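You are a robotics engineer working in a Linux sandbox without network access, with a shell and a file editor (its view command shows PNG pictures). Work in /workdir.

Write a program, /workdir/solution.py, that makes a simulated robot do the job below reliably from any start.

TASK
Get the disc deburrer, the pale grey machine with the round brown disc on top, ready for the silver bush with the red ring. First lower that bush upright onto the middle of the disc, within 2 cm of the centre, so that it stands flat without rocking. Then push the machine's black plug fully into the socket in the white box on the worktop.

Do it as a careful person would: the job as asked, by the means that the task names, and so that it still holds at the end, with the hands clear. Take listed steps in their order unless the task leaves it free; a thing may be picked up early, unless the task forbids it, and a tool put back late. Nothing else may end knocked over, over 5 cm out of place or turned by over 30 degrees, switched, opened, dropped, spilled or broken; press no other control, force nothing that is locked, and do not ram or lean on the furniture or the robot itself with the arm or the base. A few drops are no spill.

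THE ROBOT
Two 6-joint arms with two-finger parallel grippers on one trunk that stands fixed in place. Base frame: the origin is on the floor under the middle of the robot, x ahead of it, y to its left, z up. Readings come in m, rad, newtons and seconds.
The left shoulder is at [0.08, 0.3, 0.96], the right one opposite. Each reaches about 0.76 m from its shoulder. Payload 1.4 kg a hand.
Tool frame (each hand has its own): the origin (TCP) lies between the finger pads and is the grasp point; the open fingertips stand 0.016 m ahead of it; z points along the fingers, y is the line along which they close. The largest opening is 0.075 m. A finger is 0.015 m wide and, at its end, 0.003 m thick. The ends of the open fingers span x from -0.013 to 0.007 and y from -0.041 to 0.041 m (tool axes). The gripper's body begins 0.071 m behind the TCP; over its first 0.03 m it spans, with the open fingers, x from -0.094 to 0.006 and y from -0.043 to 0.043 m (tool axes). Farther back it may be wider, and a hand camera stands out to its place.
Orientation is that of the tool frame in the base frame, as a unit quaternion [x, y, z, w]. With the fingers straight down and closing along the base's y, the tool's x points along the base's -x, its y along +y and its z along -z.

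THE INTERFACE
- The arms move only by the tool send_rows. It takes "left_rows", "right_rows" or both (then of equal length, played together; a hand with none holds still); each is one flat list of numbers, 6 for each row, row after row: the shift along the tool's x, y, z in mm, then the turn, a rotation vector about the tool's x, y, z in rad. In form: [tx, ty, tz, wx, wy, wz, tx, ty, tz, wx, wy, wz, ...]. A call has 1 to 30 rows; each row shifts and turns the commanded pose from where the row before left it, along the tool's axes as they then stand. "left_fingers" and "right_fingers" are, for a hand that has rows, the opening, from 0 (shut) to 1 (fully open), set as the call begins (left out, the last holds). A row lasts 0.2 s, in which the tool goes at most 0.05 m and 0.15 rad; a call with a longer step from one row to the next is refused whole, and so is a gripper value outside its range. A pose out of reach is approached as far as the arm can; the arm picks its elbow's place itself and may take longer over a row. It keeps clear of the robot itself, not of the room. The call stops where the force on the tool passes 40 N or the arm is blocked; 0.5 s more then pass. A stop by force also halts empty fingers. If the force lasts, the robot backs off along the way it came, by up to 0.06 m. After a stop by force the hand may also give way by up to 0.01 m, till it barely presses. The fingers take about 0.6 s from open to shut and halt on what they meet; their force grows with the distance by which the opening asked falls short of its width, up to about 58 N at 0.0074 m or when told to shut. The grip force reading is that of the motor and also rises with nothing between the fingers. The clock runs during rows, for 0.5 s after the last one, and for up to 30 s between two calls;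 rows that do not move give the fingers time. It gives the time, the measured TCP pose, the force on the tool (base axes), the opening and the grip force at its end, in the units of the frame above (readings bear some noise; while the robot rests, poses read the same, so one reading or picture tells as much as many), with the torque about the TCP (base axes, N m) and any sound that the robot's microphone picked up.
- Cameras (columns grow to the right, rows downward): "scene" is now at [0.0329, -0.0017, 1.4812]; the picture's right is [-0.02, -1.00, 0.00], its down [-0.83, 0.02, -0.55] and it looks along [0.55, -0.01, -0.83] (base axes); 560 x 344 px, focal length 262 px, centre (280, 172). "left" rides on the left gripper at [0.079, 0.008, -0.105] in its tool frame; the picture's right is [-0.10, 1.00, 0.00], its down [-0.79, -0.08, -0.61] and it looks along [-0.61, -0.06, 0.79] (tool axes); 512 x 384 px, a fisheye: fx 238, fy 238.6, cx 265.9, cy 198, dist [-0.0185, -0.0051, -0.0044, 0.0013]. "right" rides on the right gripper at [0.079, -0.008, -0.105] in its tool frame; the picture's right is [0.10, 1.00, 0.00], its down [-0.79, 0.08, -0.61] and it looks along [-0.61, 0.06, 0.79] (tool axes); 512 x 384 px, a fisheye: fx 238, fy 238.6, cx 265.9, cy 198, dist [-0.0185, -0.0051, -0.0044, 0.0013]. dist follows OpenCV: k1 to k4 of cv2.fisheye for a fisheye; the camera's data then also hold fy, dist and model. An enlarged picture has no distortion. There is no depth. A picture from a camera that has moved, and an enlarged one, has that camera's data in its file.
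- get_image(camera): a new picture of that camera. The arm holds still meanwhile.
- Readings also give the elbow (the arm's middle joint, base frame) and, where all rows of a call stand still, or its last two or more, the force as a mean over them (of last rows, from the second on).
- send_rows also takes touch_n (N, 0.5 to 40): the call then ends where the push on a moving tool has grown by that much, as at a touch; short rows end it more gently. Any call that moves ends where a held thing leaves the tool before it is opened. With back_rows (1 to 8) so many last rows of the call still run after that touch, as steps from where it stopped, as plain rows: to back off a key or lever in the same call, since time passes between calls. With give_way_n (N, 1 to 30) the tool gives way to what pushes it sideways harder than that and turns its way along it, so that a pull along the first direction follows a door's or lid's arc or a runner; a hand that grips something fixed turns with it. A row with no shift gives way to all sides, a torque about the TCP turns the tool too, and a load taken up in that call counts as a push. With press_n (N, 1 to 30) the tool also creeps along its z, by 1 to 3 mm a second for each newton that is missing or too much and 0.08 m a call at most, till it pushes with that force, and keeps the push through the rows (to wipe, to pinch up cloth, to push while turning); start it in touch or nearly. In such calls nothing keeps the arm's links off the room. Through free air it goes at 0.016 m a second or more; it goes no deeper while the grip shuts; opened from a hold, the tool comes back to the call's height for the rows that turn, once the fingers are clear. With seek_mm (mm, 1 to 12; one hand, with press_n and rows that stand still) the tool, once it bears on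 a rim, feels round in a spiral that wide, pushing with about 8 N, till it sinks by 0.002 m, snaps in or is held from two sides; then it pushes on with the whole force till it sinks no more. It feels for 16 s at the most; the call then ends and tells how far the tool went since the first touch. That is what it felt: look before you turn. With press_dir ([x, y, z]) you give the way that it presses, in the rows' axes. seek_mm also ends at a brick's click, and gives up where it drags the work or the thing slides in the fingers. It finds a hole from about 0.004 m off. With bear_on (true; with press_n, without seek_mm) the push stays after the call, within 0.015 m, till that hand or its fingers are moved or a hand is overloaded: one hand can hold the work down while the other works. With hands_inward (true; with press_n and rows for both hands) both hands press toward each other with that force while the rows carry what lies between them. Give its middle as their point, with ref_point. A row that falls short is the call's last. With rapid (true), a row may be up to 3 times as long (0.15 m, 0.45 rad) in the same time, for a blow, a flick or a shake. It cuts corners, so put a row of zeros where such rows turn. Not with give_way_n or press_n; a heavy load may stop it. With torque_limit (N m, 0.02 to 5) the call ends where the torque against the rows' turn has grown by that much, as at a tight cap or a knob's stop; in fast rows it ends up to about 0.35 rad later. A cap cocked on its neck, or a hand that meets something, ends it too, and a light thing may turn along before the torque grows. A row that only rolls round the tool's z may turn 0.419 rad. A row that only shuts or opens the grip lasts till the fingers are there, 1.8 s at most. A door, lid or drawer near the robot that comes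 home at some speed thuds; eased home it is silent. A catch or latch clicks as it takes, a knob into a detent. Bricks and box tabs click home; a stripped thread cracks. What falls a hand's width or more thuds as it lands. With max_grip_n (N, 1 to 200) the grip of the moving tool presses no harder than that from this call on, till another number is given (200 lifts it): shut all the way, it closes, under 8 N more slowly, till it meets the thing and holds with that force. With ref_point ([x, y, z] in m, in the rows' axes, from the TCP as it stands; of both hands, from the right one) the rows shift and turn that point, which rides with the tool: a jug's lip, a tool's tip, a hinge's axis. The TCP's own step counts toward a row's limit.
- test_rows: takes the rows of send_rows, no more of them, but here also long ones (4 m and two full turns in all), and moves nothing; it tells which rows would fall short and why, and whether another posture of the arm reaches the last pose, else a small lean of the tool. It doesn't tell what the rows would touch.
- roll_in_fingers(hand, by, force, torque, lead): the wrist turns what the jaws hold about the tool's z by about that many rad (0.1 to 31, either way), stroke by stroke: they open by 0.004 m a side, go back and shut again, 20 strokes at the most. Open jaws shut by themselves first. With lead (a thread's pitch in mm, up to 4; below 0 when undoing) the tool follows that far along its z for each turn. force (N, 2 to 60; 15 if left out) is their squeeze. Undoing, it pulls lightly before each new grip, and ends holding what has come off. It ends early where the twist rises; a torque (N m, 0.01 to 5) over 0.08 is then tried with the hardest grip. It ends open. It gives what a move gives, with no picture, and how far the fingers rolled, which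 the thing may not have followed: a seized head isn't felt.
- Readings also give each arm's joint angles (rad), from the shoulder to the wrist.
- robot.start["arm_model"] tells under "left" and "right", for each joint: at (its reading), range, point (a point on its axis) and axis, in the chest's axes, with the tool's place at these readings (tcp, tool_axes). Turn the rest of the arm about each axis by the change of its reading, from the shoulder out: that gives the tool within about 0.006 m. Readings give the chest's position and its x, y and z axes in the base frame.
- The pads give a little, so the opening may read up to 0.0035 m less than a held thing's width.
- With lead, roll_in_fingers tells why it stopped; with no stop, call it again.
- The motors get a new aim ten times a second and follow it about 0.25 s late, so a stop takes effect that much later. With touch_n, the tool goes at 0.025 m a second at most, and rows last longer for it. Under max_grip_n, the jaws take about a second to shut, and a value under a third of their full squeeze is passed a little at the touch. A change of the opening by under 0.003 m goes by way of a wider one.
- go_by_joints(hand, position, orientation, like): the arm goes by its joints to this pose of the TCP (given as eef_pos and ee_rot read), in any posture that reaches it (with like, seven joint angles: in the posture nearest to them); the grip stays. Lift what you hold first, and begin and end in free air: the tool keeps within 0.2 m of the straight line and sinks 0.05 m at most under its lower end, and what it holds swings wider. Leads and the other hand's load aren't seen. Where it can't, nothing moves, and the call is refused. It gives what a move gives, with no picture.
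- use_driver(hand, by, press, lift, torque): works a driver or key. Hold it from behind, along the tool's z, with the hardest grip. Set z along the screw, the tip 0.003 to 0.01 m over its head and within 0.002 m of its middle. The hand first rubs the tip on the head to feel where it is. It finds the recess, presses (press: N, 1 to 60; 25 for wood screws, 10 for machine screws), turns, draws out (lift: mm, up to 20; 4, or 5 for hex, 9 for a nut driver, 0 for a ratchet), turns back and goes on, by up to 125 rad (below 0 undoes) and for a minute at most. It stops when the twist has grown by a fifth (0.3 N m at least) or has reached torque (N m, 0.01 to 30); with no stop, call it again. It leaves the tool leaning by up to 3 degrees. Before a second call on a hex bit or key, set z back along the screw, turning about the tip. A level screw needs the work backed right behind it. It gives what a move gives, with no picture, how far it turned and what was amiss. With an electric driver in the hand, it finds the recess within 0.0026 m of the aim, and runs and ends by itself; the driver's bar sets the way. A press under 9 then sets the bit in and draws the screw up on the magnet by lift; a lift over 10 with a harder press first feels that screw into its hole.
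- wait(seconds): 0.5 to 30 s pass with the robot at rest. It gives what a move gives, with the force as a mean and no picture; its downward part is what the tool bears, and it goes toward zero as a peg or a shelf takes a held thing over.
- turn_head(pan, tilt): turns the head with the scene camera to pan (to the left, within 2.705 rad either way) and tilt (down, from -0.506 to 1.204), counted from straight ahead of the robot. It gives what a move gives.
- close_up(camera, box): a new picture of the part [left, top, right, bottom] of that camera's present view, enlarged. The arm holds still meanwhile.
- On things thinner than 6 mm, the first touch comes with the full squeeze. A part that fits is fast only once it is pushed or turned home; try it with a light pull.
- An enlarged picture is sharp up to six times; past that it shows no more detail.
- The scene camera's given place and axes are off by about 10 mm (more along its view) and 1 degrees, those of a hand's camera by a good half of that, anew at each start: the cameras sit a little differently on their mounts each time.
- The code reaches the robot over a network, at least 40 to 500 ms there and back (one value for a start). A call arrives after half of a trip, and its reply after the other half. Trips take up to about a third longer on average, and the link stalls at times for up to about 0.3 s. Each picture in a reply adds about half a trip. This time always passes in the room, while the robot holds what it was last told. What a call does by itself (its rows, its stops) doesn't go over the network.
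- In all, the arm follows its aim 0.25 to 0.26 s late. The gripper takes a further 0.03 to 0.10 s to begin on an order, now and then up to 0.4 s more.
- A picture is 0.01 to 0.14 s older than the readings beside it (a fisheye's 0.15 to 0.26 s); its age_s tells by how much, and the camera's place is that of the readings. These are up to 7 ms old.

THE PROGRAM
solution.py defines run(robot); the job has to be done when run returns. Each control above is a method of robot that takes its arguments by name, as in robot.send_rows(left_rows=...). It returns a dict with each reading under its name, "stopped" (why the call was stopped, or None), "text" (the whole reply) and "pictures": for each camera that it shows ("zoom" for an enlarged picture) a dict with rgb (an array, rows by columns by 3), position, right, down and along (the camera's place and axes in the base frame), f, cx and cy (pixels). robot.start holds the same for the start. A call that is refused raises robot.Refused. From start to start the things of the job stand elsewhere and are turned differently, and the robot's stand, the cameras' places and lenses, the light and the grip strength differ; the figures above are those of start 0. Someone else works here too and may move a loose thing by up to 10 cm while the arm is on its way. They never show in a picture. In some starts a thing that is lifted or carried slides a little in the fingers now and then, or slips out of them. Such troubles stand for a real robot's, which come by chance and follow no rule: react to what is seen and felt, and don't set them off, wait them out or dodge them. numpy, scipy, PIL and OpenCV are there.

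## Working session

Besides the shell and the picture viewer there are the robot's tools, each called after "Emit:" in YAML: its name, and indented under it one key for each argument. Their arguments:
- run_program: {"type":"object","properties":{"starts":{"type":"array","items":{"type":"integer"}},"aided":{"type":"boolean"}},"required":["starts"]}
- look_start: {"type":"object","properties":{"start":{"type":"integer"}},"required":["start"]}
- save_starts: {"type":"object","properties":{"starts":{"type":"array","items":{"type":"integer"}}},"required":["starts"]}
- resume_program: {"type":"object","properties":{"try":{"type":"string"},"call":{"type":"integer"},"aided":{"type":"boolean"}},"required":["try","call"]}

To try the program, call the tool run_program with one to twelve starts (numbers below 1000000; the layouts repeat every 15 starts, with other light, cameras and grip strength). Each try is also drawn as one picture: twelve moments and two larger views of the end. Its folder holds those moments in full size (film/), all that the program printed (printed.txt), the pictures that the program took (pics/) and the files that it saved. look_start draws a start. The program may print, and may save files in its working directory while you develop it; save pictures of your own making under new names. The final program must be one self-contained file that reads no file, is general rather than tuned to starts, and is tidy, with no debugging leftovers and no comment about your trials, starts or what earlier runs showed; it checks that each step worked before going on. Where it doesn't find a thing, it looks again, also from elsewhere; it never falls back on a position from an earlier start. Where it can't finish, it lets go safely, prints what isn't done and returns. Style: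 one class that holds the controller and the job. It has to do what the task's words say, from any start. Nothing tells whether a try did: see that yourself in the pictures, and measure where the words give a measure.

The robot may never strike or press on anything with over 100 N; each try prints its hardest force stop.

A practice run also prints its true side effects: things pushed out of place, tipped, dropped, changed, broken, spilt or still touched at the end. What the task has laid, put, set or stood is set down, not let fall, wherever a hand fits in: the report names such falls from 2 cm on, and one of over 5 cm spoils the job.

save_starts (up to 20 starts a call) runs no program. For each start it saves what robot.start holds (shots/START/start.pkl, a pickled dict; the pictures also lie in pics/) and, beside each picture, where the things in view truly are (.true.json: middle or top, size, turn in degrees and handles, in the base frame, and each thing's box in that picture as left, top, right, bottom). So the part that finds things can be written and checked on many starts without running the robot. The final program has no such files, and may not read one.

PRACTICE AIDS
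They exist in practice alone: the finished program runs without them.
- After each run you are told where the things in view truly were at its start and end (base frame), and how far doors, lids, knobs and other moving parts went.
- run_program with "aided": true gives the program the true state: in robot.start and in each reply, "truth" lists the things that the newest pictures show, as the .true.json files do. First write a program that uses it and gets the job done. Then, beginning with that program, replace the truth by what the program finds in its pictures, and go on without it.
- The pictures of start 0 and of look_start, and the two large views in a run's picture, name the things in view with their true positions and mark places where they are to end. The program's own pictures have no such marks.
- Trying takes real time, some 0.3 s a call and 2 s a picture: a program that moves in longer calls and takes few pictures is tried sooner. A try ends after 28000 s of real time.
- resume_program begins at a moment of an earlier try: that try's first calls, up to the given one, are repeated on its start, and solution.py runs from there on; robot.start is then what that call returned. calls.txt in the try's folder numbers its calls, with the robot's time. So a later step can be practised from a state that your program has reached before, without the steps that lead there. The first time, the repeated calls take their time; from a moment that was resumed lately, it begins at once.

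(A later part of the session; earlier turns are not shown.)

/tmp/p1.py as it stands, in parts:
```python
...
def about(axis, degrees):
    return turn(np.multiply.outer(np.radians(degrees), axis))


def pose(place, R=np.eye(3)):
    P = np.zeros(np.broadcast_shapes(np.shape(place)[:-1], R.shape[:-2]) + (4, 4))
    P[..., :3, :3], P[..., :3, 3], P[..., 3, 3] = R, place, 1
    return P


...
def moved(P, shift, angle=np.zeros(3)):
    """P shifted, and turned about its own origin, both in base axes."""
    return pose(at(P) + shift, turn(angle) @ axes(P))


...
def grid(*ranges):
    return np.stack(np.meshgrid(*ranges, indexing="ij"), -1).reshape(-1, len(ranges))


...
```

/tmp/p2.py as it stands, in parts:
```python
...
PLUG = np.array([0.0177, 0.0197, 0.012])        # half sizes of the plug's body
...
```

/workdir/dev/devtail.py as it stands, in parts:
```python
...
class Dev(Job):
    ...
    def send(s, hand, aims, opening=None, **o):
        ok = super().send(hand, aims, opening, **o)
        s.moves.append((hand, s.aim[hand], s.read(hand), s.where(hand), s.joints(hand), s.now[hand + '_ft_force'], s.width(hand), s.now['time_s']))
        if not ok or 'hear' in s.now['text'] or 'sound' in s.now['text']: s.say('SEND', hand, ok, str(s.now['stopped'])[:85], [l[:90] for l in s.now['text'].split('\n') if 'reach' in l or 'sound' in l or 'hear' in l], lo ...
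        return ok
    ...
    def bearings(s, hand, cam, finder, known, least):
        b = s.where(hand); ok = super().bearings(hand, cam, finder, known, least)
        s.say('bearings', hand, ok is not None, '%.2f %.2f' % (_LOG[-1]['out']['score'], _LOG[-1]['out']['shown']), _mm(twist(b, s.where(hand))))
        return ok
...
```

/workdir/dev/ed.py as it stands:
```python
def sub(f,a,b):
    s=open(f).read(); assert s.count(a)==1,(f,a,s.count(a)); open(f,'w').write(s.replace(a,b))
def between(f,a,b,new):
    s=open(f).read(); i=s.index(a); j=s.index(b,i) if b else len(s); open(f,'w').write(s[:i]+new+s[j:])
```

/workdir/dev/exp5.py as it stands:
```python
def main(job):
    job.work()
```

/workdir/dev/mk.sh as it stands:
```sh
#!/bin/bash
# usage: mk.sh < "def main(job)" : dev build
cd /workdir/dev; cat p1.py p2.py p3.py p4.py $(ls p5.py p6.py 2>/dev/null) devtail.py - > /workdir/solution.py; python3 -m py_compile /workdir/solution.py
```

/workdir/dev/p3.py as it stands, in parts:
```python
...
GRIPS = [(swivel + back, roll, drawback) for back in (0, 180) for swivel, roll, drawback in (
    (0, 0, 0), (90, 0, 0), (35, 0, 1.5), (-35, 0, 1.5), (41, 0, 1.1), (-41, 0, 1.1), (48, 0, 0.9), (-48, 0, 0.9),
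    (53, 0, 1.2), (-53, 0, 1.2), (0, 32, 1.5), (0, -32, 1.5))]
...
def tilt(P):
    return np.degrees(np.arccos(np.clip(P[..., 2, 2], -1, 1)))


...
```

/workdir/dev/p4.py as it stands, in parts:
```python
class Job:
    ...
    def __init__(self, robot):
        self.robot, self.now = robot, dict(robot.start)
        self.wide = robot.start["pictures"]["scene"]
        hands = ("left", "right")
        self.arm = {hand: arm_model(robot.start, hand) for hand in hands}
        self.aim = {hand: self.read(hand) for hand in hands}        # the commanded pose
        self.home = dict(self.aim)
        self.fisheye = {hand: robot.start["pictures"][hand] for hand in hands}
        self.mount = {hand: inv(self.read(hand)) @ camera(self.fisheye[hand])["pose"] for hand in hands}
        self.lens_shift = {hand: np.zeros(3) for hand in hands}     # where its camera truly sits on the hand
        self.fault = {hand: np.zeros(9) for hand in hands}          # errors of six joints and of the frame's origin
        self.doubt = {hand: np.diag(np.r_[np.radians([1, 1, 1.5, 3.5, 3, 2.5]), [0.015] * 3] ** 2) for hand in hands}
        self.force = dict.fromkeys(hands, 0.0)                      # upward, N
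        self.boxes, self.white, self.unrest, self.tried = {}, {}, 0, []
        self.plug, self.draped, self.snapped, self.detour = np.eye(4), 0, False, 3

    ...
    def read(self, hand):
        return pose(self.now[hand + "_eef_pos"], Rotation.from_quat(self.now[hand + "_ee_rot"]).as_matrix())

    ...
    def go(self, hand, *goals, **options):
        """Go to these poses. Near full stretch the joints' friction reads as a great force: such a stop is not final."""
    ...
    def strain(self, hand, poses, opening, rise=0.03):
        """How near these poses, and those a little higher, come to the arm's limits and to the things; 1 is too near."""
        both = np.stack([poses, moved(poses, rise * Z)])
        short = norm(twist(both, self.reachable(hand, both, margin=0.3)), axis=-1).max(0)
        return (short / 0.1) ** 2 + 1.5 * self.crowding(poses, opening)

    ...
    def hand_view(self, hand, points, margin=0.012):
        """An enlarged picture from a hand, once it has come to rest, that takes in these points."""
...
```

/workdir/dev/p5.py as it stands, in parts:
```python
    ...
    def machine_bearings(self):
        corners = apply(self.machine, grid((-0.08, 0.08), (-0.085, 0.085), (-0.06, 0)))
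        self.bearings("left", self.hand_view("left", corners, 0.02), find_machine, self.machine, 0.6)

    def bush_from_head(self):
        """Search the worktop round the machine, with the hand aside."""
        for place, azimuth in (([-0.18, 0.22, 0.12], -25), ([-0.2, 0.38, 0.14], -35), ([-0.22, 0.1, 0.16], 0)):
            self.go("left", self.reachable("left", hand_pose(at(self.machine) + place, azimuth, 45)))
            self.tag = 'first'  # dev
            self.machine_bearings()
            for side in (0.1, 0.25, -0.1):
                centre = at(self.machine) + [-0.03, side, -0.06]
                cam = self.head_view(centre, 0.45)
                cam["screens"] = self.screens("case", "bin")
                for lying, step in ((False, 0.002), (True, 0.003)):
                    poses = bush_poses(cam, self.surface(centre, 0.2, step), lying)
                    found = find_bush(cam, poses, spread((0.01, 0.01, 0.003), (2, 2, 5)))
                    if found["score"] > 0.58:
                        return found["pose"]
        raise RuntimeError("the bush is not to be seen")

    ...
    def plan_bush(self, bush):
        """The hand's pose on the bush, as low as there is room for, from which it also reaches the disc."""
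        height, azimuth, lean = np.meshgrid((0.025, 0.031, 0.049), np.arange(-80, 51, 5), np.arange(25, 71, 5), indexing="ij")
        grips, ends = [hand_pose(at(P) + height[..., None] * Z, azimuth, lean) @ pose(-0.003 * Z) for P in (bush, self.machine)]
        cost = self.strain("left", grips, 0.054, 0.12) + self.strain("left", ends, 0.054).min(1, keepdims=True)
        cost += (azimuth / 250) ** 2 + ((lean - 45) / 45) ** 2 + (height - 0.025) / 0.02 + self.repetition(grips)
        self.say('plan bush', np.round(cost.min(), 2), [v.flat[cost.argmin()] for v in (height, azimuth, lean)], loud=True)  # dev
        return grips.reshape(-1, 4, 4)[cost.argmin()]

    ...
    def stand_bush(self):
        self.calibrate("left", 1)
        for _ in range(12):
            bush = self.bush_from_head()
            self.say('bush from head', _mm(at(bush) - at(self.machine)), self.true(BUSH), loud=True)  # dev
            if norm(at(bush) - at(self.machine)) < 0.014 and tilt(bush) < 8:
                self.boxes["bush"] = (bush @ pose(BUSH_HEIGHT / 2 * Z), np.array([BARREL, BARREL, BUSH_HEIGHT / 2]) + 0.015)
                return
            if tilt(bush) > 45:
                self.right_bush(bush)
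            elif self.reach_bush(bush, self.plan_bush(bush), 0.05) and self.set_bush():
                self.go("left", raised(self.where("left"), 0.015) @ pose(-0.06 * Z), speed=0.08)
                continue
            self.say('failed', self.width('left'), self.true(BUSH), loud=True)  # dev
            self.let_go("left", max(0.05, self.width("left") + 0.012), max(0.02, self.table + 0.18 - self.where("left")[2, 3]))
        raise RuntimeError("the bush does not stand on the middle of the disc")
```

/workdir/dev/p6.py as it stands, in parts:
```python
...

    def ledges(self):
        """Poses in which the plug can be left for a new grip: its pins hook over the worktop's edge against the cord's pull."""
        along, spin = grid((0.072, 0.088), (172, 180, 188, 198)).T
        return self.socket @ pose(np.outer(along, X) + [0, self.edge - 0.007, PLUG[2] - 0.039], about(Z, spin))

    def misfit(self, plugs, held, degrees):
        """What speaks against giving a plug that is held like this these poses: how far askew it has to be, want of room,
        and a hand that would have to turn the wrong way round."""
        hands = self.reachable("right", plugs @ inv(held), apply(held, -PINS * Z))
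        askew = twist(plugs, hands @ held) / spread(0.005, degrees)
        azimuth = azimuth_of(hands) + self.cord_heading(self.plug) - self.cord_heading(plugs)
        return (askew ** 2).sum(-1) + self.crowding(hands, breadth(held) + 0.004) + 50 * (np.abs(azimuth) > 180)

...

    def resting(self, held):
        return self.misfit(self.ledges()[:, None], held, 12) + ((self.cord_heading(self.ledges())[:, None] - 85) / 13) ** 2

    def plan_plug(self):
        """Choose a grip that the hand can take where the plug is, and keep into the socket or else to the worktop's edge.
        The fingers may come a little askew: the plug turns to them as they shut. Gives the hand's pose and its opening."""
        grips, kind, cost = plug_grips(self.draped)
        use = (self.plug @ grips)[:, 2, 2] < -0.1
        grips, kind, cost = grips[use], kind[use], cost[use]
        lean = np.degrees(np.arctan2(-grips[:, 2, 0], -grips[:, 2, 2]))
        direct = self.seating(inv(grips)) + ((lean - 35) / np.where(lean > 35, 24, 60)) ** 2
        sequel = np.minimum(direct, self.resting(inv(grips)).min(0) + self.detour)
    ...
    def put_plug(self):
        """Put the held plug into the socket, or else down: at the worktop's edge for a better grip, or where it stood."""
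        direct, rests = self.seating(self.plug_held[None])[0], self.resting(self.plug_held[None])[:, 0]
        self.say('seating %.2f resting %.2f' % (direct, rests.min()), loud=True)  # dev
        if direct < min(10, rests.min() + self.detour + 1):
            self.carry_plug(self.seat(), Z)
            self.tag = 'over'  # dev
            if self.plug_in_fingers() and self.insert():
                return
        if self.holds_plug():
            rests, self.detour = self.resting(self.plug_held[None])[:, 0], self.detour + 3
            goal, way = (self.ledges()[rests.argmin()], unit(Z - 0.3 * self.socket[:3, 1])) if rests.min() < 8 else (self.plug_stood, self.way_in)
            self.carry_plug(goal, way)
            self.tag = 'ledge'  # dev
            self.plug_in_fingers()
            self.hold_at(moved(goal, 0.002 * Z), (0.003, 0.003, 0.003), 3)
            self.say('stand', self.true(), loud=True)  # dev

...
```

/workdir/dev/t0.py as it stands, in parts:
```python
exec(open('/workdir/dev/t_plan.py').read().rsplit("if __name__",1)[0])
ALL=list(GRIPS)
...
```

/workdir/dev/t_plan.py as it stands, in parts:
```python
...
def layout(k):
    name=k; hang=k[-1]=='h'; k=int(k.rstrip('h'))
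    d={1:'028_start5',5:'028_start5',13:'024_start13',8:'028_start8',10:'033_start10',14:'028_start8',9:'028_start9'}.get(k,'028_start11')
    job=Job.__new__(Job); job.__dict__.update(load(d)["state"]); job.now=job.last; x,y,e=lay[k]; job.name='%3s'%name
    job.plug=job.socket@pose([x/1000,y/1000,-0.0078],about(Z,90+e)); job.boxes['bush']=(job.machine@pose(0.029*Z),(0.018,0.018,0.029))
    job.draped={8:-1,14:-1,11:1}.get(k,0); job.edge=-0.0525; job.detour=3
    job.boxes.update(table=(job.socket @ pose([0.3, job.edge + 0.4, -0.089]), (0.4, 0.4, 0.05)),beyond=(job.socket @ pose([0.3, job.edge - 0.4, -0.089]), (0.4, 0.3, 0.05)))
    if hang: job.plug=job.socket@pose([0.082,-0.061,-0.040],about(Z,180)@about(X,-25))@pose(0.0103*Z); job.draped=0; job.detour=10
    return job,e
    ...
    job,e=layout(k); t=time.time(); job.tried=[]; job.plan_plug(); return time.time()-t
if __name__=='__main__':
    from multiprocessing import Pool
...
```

```bash
cd /workdir/dev; export OMP_NUM_THREADS=1; cat > t_kinds.py <<'EOF'
exec(open('/workdir/dev/t_plan.py').read().split("def one")[0])
_pg=plug_grips
def one(a):
    k,kinds=a
    global plug_grips
    def pg(d):
        g,kind,c=_pg(d); u=np.array([GRIPS[n][:2] in kinds for n in kind]); return g[u],kind[u],c[u]
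    plug_grips=pg
    job,e=layout(k); job.tried=[]
    try: job.plan_plug()
    except Exception as ex: print(k,kinds,repr(ex)); return
    r=job.resting(job.plug_held[None])[:,0]; print('     ',k,kinds,'resting',np.round(r,1),flush=True)
if __name__=='__main__':
    from multiprocessing import Pool
    jobs=[(a.split(':')[0],[eval('(%s)'%(x if ',' in x else x+',0'))]) for a in sys.argv[1:] for x in a.split(':')[1].split('/')]
    with Pool(2) as p: p.map(one,jobs,1)
EOF
timeout 550 python3 t_kinds.py 5:270/228/233/-48/180 14:180/270 11:-53/-48/270/0,-32 | cut -c1-150
```

```text
  5 plan e 141 kind (228, 0) lean 45 yaw 0 roll 0 az 9 open 72 slant 0.0 gap 18.3 pads 1.8 ledge 5.5 cost 7.46 [ 3.7 -3.3 16.8]
      5 [(228, 0)] resting [29.7  3.6  7.9  3.4 28.2 19.5 13.3 13. ]
  5 plan e 141 kind (270, 0) lean 45 yaw 0 roll 5 az 51 open 48 slant 0.1 gap -0.5 pads 2.0 ledge 3.9 cost 7.97 [24.4 -0.  13.1]
      5 [(270, 0)] resting [ 6.3 15.9 24.5  6.8  0.6  0.9  4.7  6.8]
  5 plan e 141 kind (233, 0) lean 50 yaw 0 roll -5 az 14 open 74 slant 0.1 gap 17.4 pads 2.2 ledge 4.6 cost 7.20 [ 2.8 -2.1 14.8]
      5 [(233, 0)] resting [18.6  4.4  2.6  4.8 63.9 22.6 59.7  8. ]
  5 plan e 141 kind (-48, 0) lean 25 yaw -0 roll 15 az 93 open 64 slant 0.3 gap -3.1 pads 1.1 seat 4.9 cost 49.35 [ 3.2  2.9 11.9]
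      5 [(-48, 0)] resting [15.7 17.9 16.2 28.4 11.6  7.8 10.6 15. ]
  5 plan e 141 kind (180, 0) lean 25 yaw -18 roll -15 az -57 open 69 slant 0.3 gap 0.6 pads 0.7 ledge 19.9 cost 51.52 [0.  8.2 7.8]
      5 [(180, 0)] resting [16.4 14.4 13.6 14.6 19.6 17.5 16.6 17.2]
 14 plan e 193 kind (180, 0) lean 25 yaw 0 roll 0 az 14 open 54 slant 0.0 gap 21.2 pads 0.9 ledge 3.9 cost 5.04 [ 0.  15.6  7.5]
      14 [(180, 0)] resting [1.1 0.9 1.5 3.5 1.7 1.6 2.  3.8]
 14 plan e 193 kind (270, 0) lean 5 yaw -6 roll 10 az 98 open 56 slant 0.2 gap 1.0 pads 2.4 seat 0.3 cost 4.94 [-17.8   0.    8.4]
      14 [(270, 0)] resting [2.4 2.6 3.5 5.7 3.7 4.  5.  7.1]
 11 plan e 122 kind (-53, 0) lean 55 yaw -0 roll 5 az 68 open 74 slant 0.4 gap 11.1 pads 1.8 seat 0.9 cost 3.17 [ 5.3  4.  14.1]
      11 [(-53, 0)] resting [13.9  3.3  2.8  4.3  1.2  1.1  1.4  3.5]
 11 plan e 122 kind (-48, 0) lean 65 yaw -0 roll 0 az 73 open 72 slant 0.4 gap 12.4 pads 2.1 seat 2.0 cost 4.50 [ 2.6  2.4 15.1]
      11 [(-48, 0)] resting [ 9.6 33.5 79.  81.1  9.6 33.5 79.  81.1]
 11 plan e 122 kind (270, 0) lean 40 yaw 6 roll -0 az 37 open 59 slant 0.6 gap 6.1 pads 2.3 ledge 4.2 cost 7.27 [25.6 -0.   5.2]
      11 [(270, 0)] resting [20.8 20.9 25.9 10.7  1.9  2.4  5.4  6.8]
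 11 plan e 122 kind (0, -32) lean 25 yaw 0 roll 5 az 121 open 56 slant 0.8 gap 4.6 pads 5.6 seat 1.1 cost 8.32 [ 4.  28.4  6.3]
      11 [(0, -32)] resting [0.4 0.2 1.  3.1 0.4 0.2 1.  3.1]
```

```bash
cd /workdir/dev; export OMP_NUM_THREADS=1; cat > /tmp/e5.py <<'EOF'
exec(open('ed.py').read())
between('p6.py','''    def ledges(self):''','''    def misfit''','''    def ledges(self):
        """Poses in which the plug can be left for a new grip, and what speaks against each. Its pins hook over the worktop's edge
        against the cord's pull, best when it lies square to the edge with its nose hanging down."""
        along, spin, droop = grid((0.07, 0.086), (-8, 2, 14), (6, 26)).T
        edge = pose(np.outer(along, X) + [0, self.edge, -0.039], about(Z, 180 + spin) @ about(-X, droop))
        return self.socket @ edge @ pose(np.outer(0.007 + 0.00028 * droop, Y) + PLUG[2] * Z), ((spin + 3) / 13) ** 2 + (26 - droop) / 20

''')
between('p6.py','''    def resting(self, held):''','''    def plan_plug''','''    def resting(self, held):
        ledges, cost = self.ledges()
        return self.misfit(ledges[:, None], held, 12) + cost[:, None]

''')
sub('p6.py','self.ledges()[rests.argmin()]','self.ledges()[0][rests.argmin()]')
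sub('p4.py','np.eye(4), 0, False, 3','np.eye(4), 0, False, 2.5')
sub('t_plan.py','job.detour=3','job.detour=2.5')
EOF
python3 /tmp/e5.py; timeout 550 python3 t_kinds.py 5:270/228/233/221 14:180/270 | cut -c1-150; timeout 500 python3 t_plan.py 0 1 9 13 11 8 | sort -n | cut -c1-150
```

```text
  5 plan e 141 kind (228, 0) lean 45 yaw 0 roll 0 az 9 open 72 slant 0.0 gap 18.3 pads 1.8 ledge 2.7 cost 4.65 [ 3.7 -3.3 16.8]
      5 [(228, 0)] resting [ 7.3  0.2  2.7  0.3  3.4  1.9 20.9  0.7 31.7  0.8  9.5  2.6]
  5 plan e 141 kind (270, 0) lean 50 yaw -0 roll -0 az 51 open 52 slant 0.0 gap -0.1 pads 2.0 ledge 3.0 cost 6.39 [22.5 -0.  11.2]
      5 [(270, 0)] resting [ 8.1  1.3 21.4  0.5  5.4  1.8  2.1  0.9  2.4  0.4  5.4  1.8]
  5 plan e 141 kind (233, 0) lean 45 yaw -0 roll -5 az 14 open 74 slant 0.1 gap 20.6 pads 2.2 ledge 2.7 cost 5.34 [ 2.4 -1.8 16.8]
  5 plan e 141 kind (221, 0) lean 50 yaw -0 roll 0 az 2 open 72 slant 0.0 gap 13.8 pads 1.3 ledge 3.1 cost 4.60 [ 2.3 -2.6 10.8]
      5 [(233, 0)] resting [ 9.3  0.2  3.4  0.2  3.   1.8 24.3  0.5 17.2  0.6  7.7  2.3]
      5 [(221, 0)] resting [61.8  1.  12.1  0.8 15.7  2.  71.2  4.  34.9  4.  40.5  3.9]
 14 plan e 193 kind (180, 0) lean 25 yaw 0 roll 0 az 14 open 54 slant 0.0 gap 21.2 pads 0.9 ledge 2.7 cost 3.81 [ 0.  15.6  7.5]
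      14 [(180, 0)] resting [1.5 0.2 1.3 0.2 2.8 1.9 1.9 0.2 1.8 0.3 3.3 2.5]
 14 plan e 193 kind (270, 0) lean 5 yaw -6 roll 10 az 98 open 56 slant 0.2 gap 1.0 pads 2.4 seat 0.3 cost 4.94 [-17.8   0.    8.4]
      14 [(270, 0)] resting [2.6 0.5 3.1 1.4 5.3 5.1 3.7 1.1 4.4 2.5 6.8 6.8]
  0 plan e -91 kind (90, 0) lean 30 yaw 0 roll -15 az -2 open 51 slant 0.4 gap -1.4 pads 3.0 seat 0.2 cost 6.44 [-22.9   0.   13.1]
time 7.6
  1 plan e -99 kind (90, 0) lean 45 yaw 0 roll 5 az -9 open 60 slant 0.1 gap 1.9 pads 1.5 seat 4.1 cost 6.50 [-24.4   0.   10.3]
  8 plan e 137 kind (-48, 0) lean 35 yaw -0 roll 5 az 90 open 68 slant 0.1 gap 2.0 pads 1.1 seat 0.0 cost 2.41 [ 4.   3.6 15.1]
  9 plan e -117 kind (90, 0) lean 25 yaw -6 roll -15 az -33 open 64 slant 0.3 gap 1.6 pads 1.2 seat 0.8 cost 4.36 [-24.3   0.    7.9]
 11 plan e 122 kind (-53, 0) lean 55 yaw -0 roll 5 az 68 open 74 slant 0.4 gap 11.1 pads 1.8 seat 0.9 cost 3.17 [ 5.3  4.  14.1]
 13 plan e -87 kind (90, 0) lean 40 yaw -0 roll 0 az 3 open 58 slant 0.4 gap 15.2 pads 1.2 seat 3.4 cost 4.86 [-23.4   0.    4. ]
```

```bash
cd /workdir/dev; export OMP_NUM_THREADS=1; cat > /tmp/e6.py <<'EOF'
exec(open('ed.py').read())
sub('p5.py','''        self.bearings("left", self.hand_view("left", corners, 0.02), find_machine, self.machine, 0.6)''','''        return self.bearings("left", self.hand_view("left", corners, 0.02), find_machine, self.machine, 0.56) is not None''')
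sub('p5.py','''                self.machine_bearings()
                turns = np.zeros(1)''','''                if not self.machine_bearings():
                    self.go("left", moved(over, [-0.015, 0, 0.015]), speed=0.06)
                    self.machine_bearings()
                turns = np.zeros(1)''')
sub('p5.py','self.strain("left", grips, 0.054, 0.12)','self.strain("left", grips, 0.054, self.machine[2, 3] + 0.025 - bush[2, 3])')
sub('p5.py','< 0.014 and tilt(bush) < 8','< 0.0165 and tilt(bush) < 8')
sub('devtail.py','''        ok = super().send(hand, aims, opening, **o)
''','''        if s.now['time_s'] > globals().get('CAP', 760): raise RuntimeError('dev time cap')
        ok = super().send(hand, aims, opening, **o)
''')
EOF
python3 /tmp/e6.py; bash mk.sh < exp5.py; mkdir -p old/v77; cp p?.py old/v77
```

```text
(no output)
```

Emit:
run_program:
  starts: [41,71,86,101,35,65,80,95,73,61,74,60]
  aided: true

```text
start 41: the program ran to its end; ended at 123 s after 76 calls; force stops 0; side effects: bush tipped; bush on the floor; bush was dropped, not set down; picture: runs/077_start41/film.png
truly, at the start (base frame, m): red-ringed short bush middle [0.511, 0.219, 0.899], turned 3.0 degrees; abrasive disc middle [0.597, 0.0, 0.961], turned to 0.0 degrees (shut 0.0, open 360.0); disc deburrer plug middle [0.666, -0.121, 0.891], turned -148.0 degrees; socket middle [0.557, -0.147, 0.898], turned 90.0 degrees; reject bin middle [0.64, 0.26, 0.915], turned 90.0 degrees; disc deburrer cord middle [0.642, -0.119, 0.892]; suction head middle [0.595, -0.53, 0.89], turned 90.0 degrees; vent button middle [0.595, -0.53, 0.922], slid to -0.0 (shut 0.0, open 0.003); machined bush middle [0.8, -0.142, 0.902], turned 90.0 degrees; finished part carrier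 middle [0.8, -0.11, 0.876], turned 90.0 degrees
truly, at the end (base frame, m): red-ringed short bush middle [0.425, 0.599, 0.018], turned -125.0 degrees; abrasive disc middle [0.597, 0.0, 0.961], turned to 0.0 degrees (shut 0.0, open 360.0); disc deburrer plug middle [0.666, -0.121, 0.891], turned -148.0 degrees; socket middle [0.557, -0.147, 0.898], turned 90.0 degrees; disc deburrer cord middle [0.642, -0.119, 0.892]; suction head middle [0.595, -0.53, 0.89], turned 90.0 degrees; vent button middle [0.595, -0.53, 0.922], slid to -0.0 (shut 0.0, open 0.003); reject bin middle [0.64, 0.26, 0.915], turned 90.0 degrees; machined bush middle [0.8, -0.142, 0.902], turned 90.0 degrees; finished part carrier middle [0.8, -0.11, 0.876], turned 90.0 degrees
truly, parts that move: abrasive disc turns from 0 (shut) to 360 (open) degrees: 0 at the start, 0 to 0 on the way, 0 at the end; vent button slides from 0 (shut) to 3 (open) mm: -0 at the start, -0 to -0 on the way, -0 at the end
the bush is not to be seen

start 71: the program ran to its end; ended at 796 s after 391 calls; force stops 0; side effects: none; picture: runs/077_start71/film.png
truly, at the start (base frame, m): red-ringed short bush middle [0.511, 0.219, 0.899], turned 3.0 degrees; abrasive disc middle [0.597, 0.0, 0.961], turned to 0.0 degrees (shut 0.0, open 360.0); disc deburrer plug middle [0.666, -0.121, 0.891], turned -148.0 degrees; socket middle [0.557, -0.147, 0.898], turned 90.0 degrees; reject bin middle [0.64, 0.26, 0.915], turned 90.0 degrees; disc deburrer cord middle [0.642, -0.119, 0.892]; suction head middle [0.595, -0.53, 0.89], turned 90.0 degrees; vent button middle [0.595, -0.53, 0.922], slid to -0.0 (shut 0.0, open 0.003); machined bush middle [0.8, -0.142, 0.902], turned 90.0 degrees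; finished part carrier middle [0.8, -0.11, 0.876], turned 90.0 degrees
truly, at the end (base frame, m): red-ringed short bush middle [0.597, -0.001, 0.995], turned 0.0 degrees; abrasive disc middle [0.597, 0.0, 0.961], turned to 0.5 degrees (shut 0.0, open 360.0); disc deburrer plug middle [0.632, -0.226, 0.85], turned 28.0 degrees; socket middle [0.557, -0.147, 0.898], turned 90.0 degrees; disc deburrer cord middle [0.624, -0.152, 0.878]; suction head middle [0.595, -0.53, 0.89], turned 90.0 degrees; reject bin middle [0.64, 0.26, 0.915], turned 90.0 degrees; machined bush middle [0.8, -0.142, 0.902], turned 90.0 degrees; square cover plate middle [0.876, -0.31, 0.871], turned 86.0 degrees; finished part carrier middle [0.8, -0.11, 0.876], turned 90.0 degrees; square cover plate middle [0.878, -0.415, 0.871], turned 91.0 degrees; machined bush middle [0.868, -0.142, 0.902], turned 90.0 degrees; machined bush middle [0.868, -0.077, 0.902], turned 90.0 degrees
truly, parts that move: abrasive disc turns from 0 (shut) to 360 (open) degrees: 0 at the start, 0 to 0.5 on the way, 0.5 at the end; vent button slides from 0 (shut) to 3 (open) mm: -0 at the start, -0 to -0 on the way, -0 at the end; parts scale tare button slides from 0 (shut) to 2 (open) mm: -0 at the start, -0 to -0 on the way, -0 at the end
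the plug is not to be seen

start 86: the program ran to its end; ended at 814 s after 289 calls; force stops 0; side effects: none; picture: runs/077_start86/film.png
truly, at the start (base frame, m): red-ringed short bush middle [0.511, 0.219, 0.899], turned 3.0 degrees; abrasive disc middle [0.597, 0.0, 0.961], turned to 0.0 degrees (shut 0.0, open 360.0); disc deburrer plug middle [0.666, -0.121, 0.891], turned -148.0 degrees; socket middle [0.557, -0.147, 0.898], turned 90.0 degrees; reject bin middle [0.64, 0.26, 0.915], turned 90.0 degrees; suction head middle [0.595, -0.53, 0.89], turned 90.0 degrees; vent button middle [0.595, -0.53, 0.922], slid to -0.0 (shut 0.0, open 0.003); disc deburrer cord middle [0.642, -0.119, 0.892]; machined bush middle [0.8, -0.142, 0.902], turned 90.0 degrees; finished part carrier middle [0.8, -0.11, 0.876], turned 90.0 degrees
truly, at the end (base frame, m): red-ringed short bush middle [0.595, 0.0, 0.995], turned 2.0 degrees; abrasive disc middle [0.597, 0.0, 0.961], turned to 1.0 degrees (shut 0.0, open 360.0); disc deburrer plug middle [0.638, -0.155, 0.888], turned 175.0 degrees; socket middle [0.557, -0.147, 0.898], turned 90.0 degrees; disc deburrer cord middle [0.628, -0.135, 0.905]; suction head middle [0.595, -0.53, 0.89], turned 90.0 degrees; machined bush middle [0.8, -0.142, 0.902], turned 90.0 degrees; reject bin middle [0.64, 0.26, 0.915], turned 90.0 degrees; finished part carrier middle [0.8, -0.11, 0.876], turned 90.0 degrees; square cover plate middle [0.876, -0.31, 0.871], turned 86.0 degrees; machined bush middle [0.868, -0.142, 0.902], turned 90.0 degrees; square cover plate middle [0.878, -0.415, 0.871], turned 91.0 degrees; machined bush middle [0.868, -0.077, 0.902], turned 90.0 degrees
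truly, parts that move: abrasive disc turns from 0 (shut) to 360 (open) degrees: 0 at the start, 0 to 1 on the way, 1 at the end; vent button slides from 0 (shut) to 3 (open) mm: -0 at the start, -0 to -0 on the way, -0 at the end; parts scale tare button slides from 0 (shut) to 2 (open) mm: -0 at the start, -0 to -0 on the way, -0 at the end
dev time cap

start 101: the program ran to its end; ended at 767 s after 345 calls; force stops 0; side effects: none; picture: runs/077_start101/film.png
truly, at the start (base frame, m): red-ringed short bush middle [0.511, 0.219, 0.899], turned 3.0 degrees; abrasive disc middle [0.597, 0.0, 0.961], turned to 0.0 degrees (shut 0.0, open 360.0); disc deburrer plug middle [0.666, -0.121, 0.891], turned -148.0 degrees; socket middle [0.557, -0.147, 0.898], turned 90.0 degrees; reject bin middle [0.64, 0.26, 0.915], turned 90.0 degrees; disc deburrer cord middle [0.642, -0.119, 0.892]; suction head middle [0.595, -0.53, 0.89], turned 90.0 degrees; vent button middle [0.595, -0.53, 0.922], slid to -0.0 (shut 0.0, open 0.003); machined bush middle [0.8, -0.142, 0.902], turned 90.0 degrees; finished part carrier middle [0.8, -0.11, 0.876], turned 90.0 degrees
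truly, at the end (base frame, m): red-ringed short bush middle [0.595, -0.001, 0.995], turned -30.0 degrees; abrasive disc middle [0.597, 0.0, 0.961], turned to -0.2 degrees (shut 0.0, open 360.0); disc deburrer plug middle [0.63, -0.169, 0.886], turned -178.0 degrees; socket middle [0.557, -0.147, 0.898], turned 90.0 degrees; disc deburrer cord middle [0.625, -0.136, 0.905]; machined bush middle [0.8, -0.142, 0.902], turned 90.0 degrees; finished part carrier middle [0.8, -0.11, 0.876], turned 90.0 degrees; machined bush middle [0.868, -0.142, 0.902], turned 90.0 degrees; machined bush middle [0.868, -0.077, 0.902], turned 90.0 degrees; square cover plate middle [0.876, -0.31, 0.871], turned 86.0 degrees; reject bin middle [0.685, 0.259, 0.915], turned 97.0 degrees; square cover plate middle [0.878, -0.415, 0.871], turned 91.0 degrees; parts scale middle [0.87, 0.09, 0.879], turned 90.0 degrees
truly, parts that move: abrasive disc turns from 0 (shut) to 360 (open) degrees: 0 at the start, -0.2 to 0 on the way, -0.2 at the end; vent button slides from 0 (shut) to 3 (open) mm: -0 at the start, -0 to -0 on the way, -0 at the end; parts scale tare button slides from 0 (shut) to 2 (open) mm: -0 at the start, -0 to -0 on the way, -0 at the end
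dev time cap

start 35: the program ran to its end; ended at 561 s after 278 calls; force stops 1, the hardest at 40 N; side effects: none; picture: runs/077_start35/film.png
truly, at the start (base frame, m): red-ringed short bush middle [0.561, 0.119, 0.899], turned -80.0 degrees; abrasive disc middle [0.647, 0.0, 0.961], turned to 0.0 degrees (shut 0.0, open 360.0); disc deburrer plug middle [0.688, -0.166, 0.891], turned -129.0 degrees; socket middle [0.607, -0.147, 0.898], turned 90.0 degrees; reject bin middle [0.69, 0.26, 0.915], turned 90.0 degrees; disc deburrer cord middle [0.665, -0.113, 0.901]; suction head middle [0.645, -0.53, 0.89], turned 90.0 degrees; vent button middle [0.645, -0.53, 0.922], slid to -0.0 (shut 0.0, open 0.003)
truly, at the end (base frame, m): red-ringed short bush middle [0.645, -0.001, 0.995], turned -66.0 degrees; abrasive disc middle [0.647, 0.0, 0.961], turned to 0.4 degrees (shut 0.0, open 360.0); disc deburrer plug middle [0.607, -0.147, 0.912], turned 90.0 degrees; socket middle [0.607, -0.147, 0.898], turned 90.0 degrees; reject bin middle [0.69, 0.26, 0.915], turned 90.0 degrees; vent button middle [0.645, -0.53, 0.922], slid to -0.0 (shut 0.0, open 0.003); disc deburrer cord middle [0.674, -0.12, 0.911]; suction head middle [0.645, -0.53, 0.89], turned 90.0 degrees
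truly, parts that move: abrasive disc turns from 0 (shut) to 360 (open) degrees: 0 at the start, 0 to 0.4 on the way, 0.4 at the end; vent button slides from 0 (shut) to 3 (open) mm: -0 at the start, -0 to -0 on the way, -0 at the end

start 65: the program ran to its end; ended at 746 s after 334 calls; force stops 0; side effects: none; picture: runs/077_start65/film.png
truly, at the start (base frame, m): red-ringed short bush middle [0.561, 0.119, 0.899], turned -80.0 degrees; abrasive disc middle [0.647, 0.0, 0.961], turned to 0.0 degrees (shut 0.0, open 360.0); disc deburrer plug middle [0.688, -0.166, 0.891], turned -129.0 degrees; socket middle [0.607, -0.147, 0.898], turned 90.0 degrees; reject bin middle [0.69, 0.26, 0.915], turned 90.0 degrees; disc deburrer cord middle [0.665, -0.113, 0.901]; suction head middle [0.645, -0.53, 0.89], turned 90.0 degrees; vent button middle [0.645, -0.53, 0.922], slid to -0.0 (shut 0.0, open 0.003)
truly, at the end (base frame, m): red-ringed short bush middle [0.644, 0.0, 0.995], turned -72.0 degrees; abrasive disc middle [0.647, 0.0, 0.961], turned to -0.3 degrees (shut 0.0, open 360.0); disc deburrer plug middle [0.607, -0.147, 0.912], turned 90.0 degrees; socket middle [0.607, -0.147, 0.898], turned 90.0 degrees; reject bin middle [0.69, 0.26, 0.915], turned 90.0 degrees; disc deburrer cord middle [0.674, -0.12, 0.912]; vent button middle [0.645, -0.53, 0.922], slid to -0.0 (shut 0.0, open 0.003); suction head middle [0.645, -0.53, 0.89], turned 90.0 degrees
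truly, parts that move: abrasive disc turns from 0 (shut) to 360 (open) degrees: 0 at the start, -0.3 to 0 on the way, -0.3 at the end; vent button slides from 0 (shut) to 3 (open) mm: -0 at the start, -0 to -0 on the way, -0 at the end; parts scale tare button slides from 0 (shut) to 2 (open) mm: -0 at the start, -0 to -0 on the way, -0 at the end

start 80: the program ran to its end; ended at 638 s after 265 calls; force stops 0; side effects: none; picture: runs/077_start80/film.png
truly, at the start (base frame, m): red-ringed short bush middle [0.561, 0.119, 0.899], turned -80.0 degrees; abrasive disc middle [0.647, 0.0, 0.961], turned to 0.0 degrees (shut 0.0, open 360.0); disc deburrer plug middle [0.688, -0.166, 0.891], turned -129.0 degrees; socket middle [0.607, -0.147, 0.898], turned 90.0 degrees; reject bin middle [0.69, 0.26, 0.915], turned 90.0 degrees; disc deburrer cord middle [0.665, -0.113, 0.901]; suction head middle [0.645, -0.53, 0.89], turned 90.0 degrees; vent button middle [0.645, -0.53, 0.922], slid to -0.0 (shut 0.0, open 0.003)
truly, at the end (base frame, m): red-ringed short bush middle [0.644, 0.0, 0.995], turned -70.0 degrees; abrasive disc middle [0.647, 0.0, 0.961], turned to 1.7 degrees (shut 0.0, open 360.0); disc deburrer plug middle [0.607, -0.147, 0.912], turned 90.0 degrees; socket middle [0.607, -0.147, 0.898], turned 90.0 degrees; reject bin middle [0.69, 0.26, 0.915], turned 90.0 degrees; disc deburrer cord middle [0.675, -0.12, 0.912]; vent button middle [0.645, -0.53, 0.922], slid to -0.0 (shut 0.0, open 0.003); suction head middle [0.645, -0.53, 0.89], turned 90.0 degrees
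truly, parts that move: abrasive disc turns from 0 (shut) to 360 (open) degrees: 0 at the start, -0.2 to 1.7 on the way, 1.7 at the end; vent button slides from 0 (shut) to 3 (open) mm: -0 at the start, -0 to -0 on the way, -0 at the end

start 95: the program ran to its end; ended at 571 s after 236 calls; force stops 0; side effects: none; picture: runs/077_start95/film.png
truly, at the start (base frame, m): red-ringed short bush middle [0.561, 0.119, 0.899], turned -80.0 degrees; abrasive disc middle [0.647, 0.0, 0.961], turned to 0.0 degrees (shut 0.0, open 360.0); disc deburrer plug middle [0.688, -0.166, 0.891], turned -129.0 degrees; socket middle [0.607, -0.147, 0.898], turned 90.0 degrees; reject bin middle [0.69, 0.26, 0.915], turned 90.0 degrees; disc deburrer cord middle [0.665, -0.113, 0.901]; suction head middle [0.645, -0.53, 0.89], turned 90.0 degrees; vent button middle [0.645, -0.53, 0.922], slid to -0.0 (shut 0.0, open 0.003)
truly, at the end (base frame, m): red-ringed short bush middle [0.642, 0.002, 0.995], turned -71.0 degrees; abrasive disc middle [0.647, 0.0, 0.961], turned to 0.0 degrees (shut 0.0, open 360.0); disc deburrer plug middle [0.607, -0.147, 0.912], turned 90.0 degrees; socket middle [0.607, -0.147, 0.898], turned 90.0 degrees; reject bin middle [0.69, 0.26, 0.915], turned 90.0 degrees; disc deburrer cord middle [0.673, -0.12, 0.911]; vent button middle [0.645, -0.53, 0.922], slid to -0.0 (shut 0.0, open 0.003); suction head middle [0.645, -0.53, 0.89], turned 90.0 degrees
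truly, parts that move: abrasive disc turns from 0 (shut) to 360 (open) degrees: 0 at the start, 0 to 0 on the way, 0 at the end; vent button slides from 0 (shut) to 3 (open) mm: -0 at the start, -0 to -0 on the way, -0 at the end

start 73: the program ran to its end; ended at 674 s after 316 calls; force stops 3, the hardest at 47 N; side effects: none; picture: runs/077_start73/film.png
truly, at the start (base frame, m): red-ringed short bush middle [0.568, 0.098, 0.899], turned 152.0 degrees; abrasive disc middle [0.647, -0.05, 0.961], turned to 0.0 degrees (shut 0.0, open 360.0); disc deburrer plug middle [0.713, -0.201, 0.891], turned 3.0 degrees; socket middle [0.607, -0.197, 0.898], turned 90.0 degrees; reject bin middle [0.69, 0.21, 0.915], turned 90.0 degrees; suction head middle [0.645, -0.58, 0.89], turned 90.0 degrees; vent button middle [0.645, -0.58, 0.922], slid to -0.0 (shut 0.0, open 0.003)
truly, at the end (base frame, m): red-ringed short bush middle [0.647, -0.052, 0.995], turned 132.0 degrees; abrasive disc middle [0.647, -0.05, 0.961], turned to 0.0 degrees (shut 0.0, open 360.0); disc deburrer plug middle [0.607, -0.197, 0.912], turned 90.0 degrees; socket middle [0.607, -0.197, 0.898], turned 90.0 degrees; disc deburrer cord middle [0.671, -0.177, 0.893]; reject bin middle [0.69, 0.21, 0.915], turned 90.0 degrees; vent button middle [0.645, -0.58, 0.922], slid to -0.0 (shut 0.0, open 0.003); suction head middle [0.645, -0.58, 0.89], turned 90.0 degrees
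truly, parts that move: abrasive disc turns from 0 (shut) to 360 (open) degrees: 0 at the start, 0 to 0 on the way, 0 at the end; vent button slides from 0 (shut) to 3 (open) mm: -0 at the start, -0 to -0 on the way, -0 at the end; parts scale tare button slides from 0 (shut) to 2 (open) mm: -0 at the start, -0 to -0 on the way, -0 at the end

start 61: the program ran to its end; ended at 324 s after 162 calls; force stops 0; side effects: none; picture: runs/077_start61/film.png
truly, at the start (base frame, m): red-ringed short bush middle [0.561, 0.149, 0.899], turned 23.0 degrees; abrasive disc middle [0.647, 0.0, 0.961], turned to 0.0 degrees (shut 0.0, open 360.0); disc deburrer plug middle [0.68, -0.16, 0.891], turned -9.0 degrees; socket middle [0.607, -0.147, 0.898], turned 90.0 degrees; reject bin middle [0.69, 0.26, 0.915], turned 90.0 degrees; suction head middle [0.645, -0.53, 0.89], turned 90.0 degrees; vent button middle [0.645, -0.53, 0.922], slid to -0.0 (shut 0.0, open 0.003)
truly, at the end (base frame, m): red-ringed short bush middle [0.634, 0.002, 0.995], turned 12.0 degrees; abrasive disc middle [0.647, 0.0, 0.961], turned to 2.9 degrees (shut 0.0, open 360.0); disc deburrer plug middle [0.607, -0.147, 0.912], turned 90.0 degrees; socket middle [0.607, -0.147, 0.898], turned 90.0 degrees; reject bin middle [0.69, 0.26, 0.915], turned 90.0 degrees; disc deburrer cord middle [0.666, -0.12, 0.906]; vent button middle [0.645, -0.53, 0.922], slid to -0.0 (shut 0.0, open 0.003); suction head middle [0.645, -0.53, 0.89], turned 90.0 degrees
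truly, parts that move: abrasive disc turns from 0 (shut) to 360 (open) degrees: 0 at the start, 0 to 3 on the way, 2.9 at the end; vent button slides from 0 (shut) to 3 (open) mm: -0 at the start, -0 to -0 on the way, -0 at the end; parts scale tare button slides from 0 (shut) to 2 (open) mm: -0 at the start, -0 to -0 on the way, -0 at the end

start 74: the program ran to its end; ended at 506 s after 206 calls; force stops 0; side effects: none; picture: runs/077_start74/film.png
truly, at the start (base frame, m): red-ringed short bush middle [0.5, 0.163, 0.899], turned 71.0 degrees; abrasive disc middle [0.547, 0.0, 0.961], turned to 0.0 degrees (shut 0.0, open 360.0); disc deburrer plug middle [0.594, -0.179, 0.891], turned -77.0 degrees; socket middle [0.507, -0.147, 0.898], turned 90.0 degrees; disc deburrer cord middle [0.583, -0.143, 0.89]; suction head middle [0.545, -0.53, 0.89], turned 90.0 degrees; vent button middle [0.545, -0.53, 0.922], slid to -0.0 (shut 0.0, open 0.003); reject bin middle [0.59, 0.26, 0.915], turned 90.0 degrees; machined bush middle [0.75, -0.142, 0.902], turned 90.0 degrees; finished part carrier middle [0.75, -0.11, 0.876], turned 90.0 degrees; square cover plate middle [0.826, -0.31, 0.871], turned 86.0 degrees; square cover plate middle [0.828, -0.415, 0.871], turned 91.0 degrees; black nest plate middle [0.449, -0.737, 0.8], turned 90.0 degrees; machined bush middle [0.818, -0.142, 0.902], turned 90.0 degrees
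truly, at the end (base frame, m): red-ringed short bush middle [0.543, -0.001, 0.995], turned 36.0 degrees; abrasive disc middle [0.547, 0.0, 0.961], turned to 2.5 degrees (shut 0.0, open 360.0); disc deburrer plug middle [0.507, -0.147, 0.912], turned 90.0 degrees; socket middle [0.507, -0.147, 0.898], turned 90.0 degrees; reject bin middle [0.59, 0.26, 0.915], turned 90.0 degrees; disc deburrer cord middle [0.575, -0.134, 0.903]; vent button middle [0.545, -0.53, 0.922], slid to -0.0 (shut 0.0, open 0.003); suction head middle [0.545, -0.53, 0.89], turned 90.0 degrees; machined bush middle [0.75, -0.142, 0.902], turned 90.0 degrees; finished part carrier middle [0.75, -0.11, 0.876], turned 90.0 degrees; lid middle [0.83, 0.27, 0.933], turned 90.0 degrees
truly, parts that move: abrasive disc turns from 0 (shut) to 360 (open) degrees: 0 at the start, 0 to 2.5 on the way, 2.5 at the end; vent button slides from 0 (shut) to 3 (open) mm: -0 at the start, -0 to -0 on the way, -0 at the end; parts scale tare button slides from 0 (shut) to 2 (open) mm: -0 at the start, -0 to -0 on the way, -0 at the end

start 60: the program ran to its end; ended at 522 s after 222 calls; force stops 0; side effects: none; picture: runs/077_start60/film.png
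truly, at the start (base frame, m): red-ringed short bush middle [0.512, 0.123, 0.899], turned 118.0 degrees; abrasive disc middle [0.597, 0.0, 0.961], turned to 0.0 degrees (shut 0.0, open 360.0); disc deburrer plug middle [0.632, -0.117, 0.891], turned -1.0 degrees; socket middle [0.557, -0.147, 0.898], turned 90.0 degrees; reject bin middle [0.64, 0.26, 0.915], turned 90.0 degrees; disc deburrer cord middle [0.642, -0.142, 0.889]; suction head middle [0.595, -0.53, 0.89], turned 90.0 degrees; vent button middle [0.595, -0.53, 0.922], slid to -0.0 (shut 0.0, open 0.003); machined bush middle [0.8, -0.142, 0.902], turned 90.0 degrees; finished part carrier middle [0.8, -0.11, 0.876], turned 90.0 degrees
truly, at the end (base frame, m): red-ringed short bush middle [0.595, -0.001, 0.995], turned 136.0 degrees; abrasive disc middle [0.597, 0.0, 0.961], turned to -0.0 degrees (shut 0.0, open 360.0); disc deburrer plug middle [0.557, -0.147, 0.912], turned 90.0 degrees; socket middle [0.557, -0.147, 0.898], turned 90.0 degrees; reject bin middle [0.64, 0.26, 0.915], turned 90.0 degrees; vent button middle [0.595, -0.53, 0.922], slid to -0.0 (shut 0.0, open 0.003); disc deburrer cord middle [0.629, -0.134, 0.902]; suction head middle [0.595, -0.53, 0.89], turned 90.0 degrees
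truly, parts that move: abrasive disc turns from 0 (shut) to 360 (open) degrees: 0 at the start, 0 to 0 on the way, -0 at the end; vent button slides from 0 (shut) to 3 (open) mm: -0 at the start, -0 to -0 on the way, -0 at the end; parts scale tare button slides from 0 (shut) to 2 (open) mm: -0 at the start, -0 to -0 on the way, -0 at the end
```

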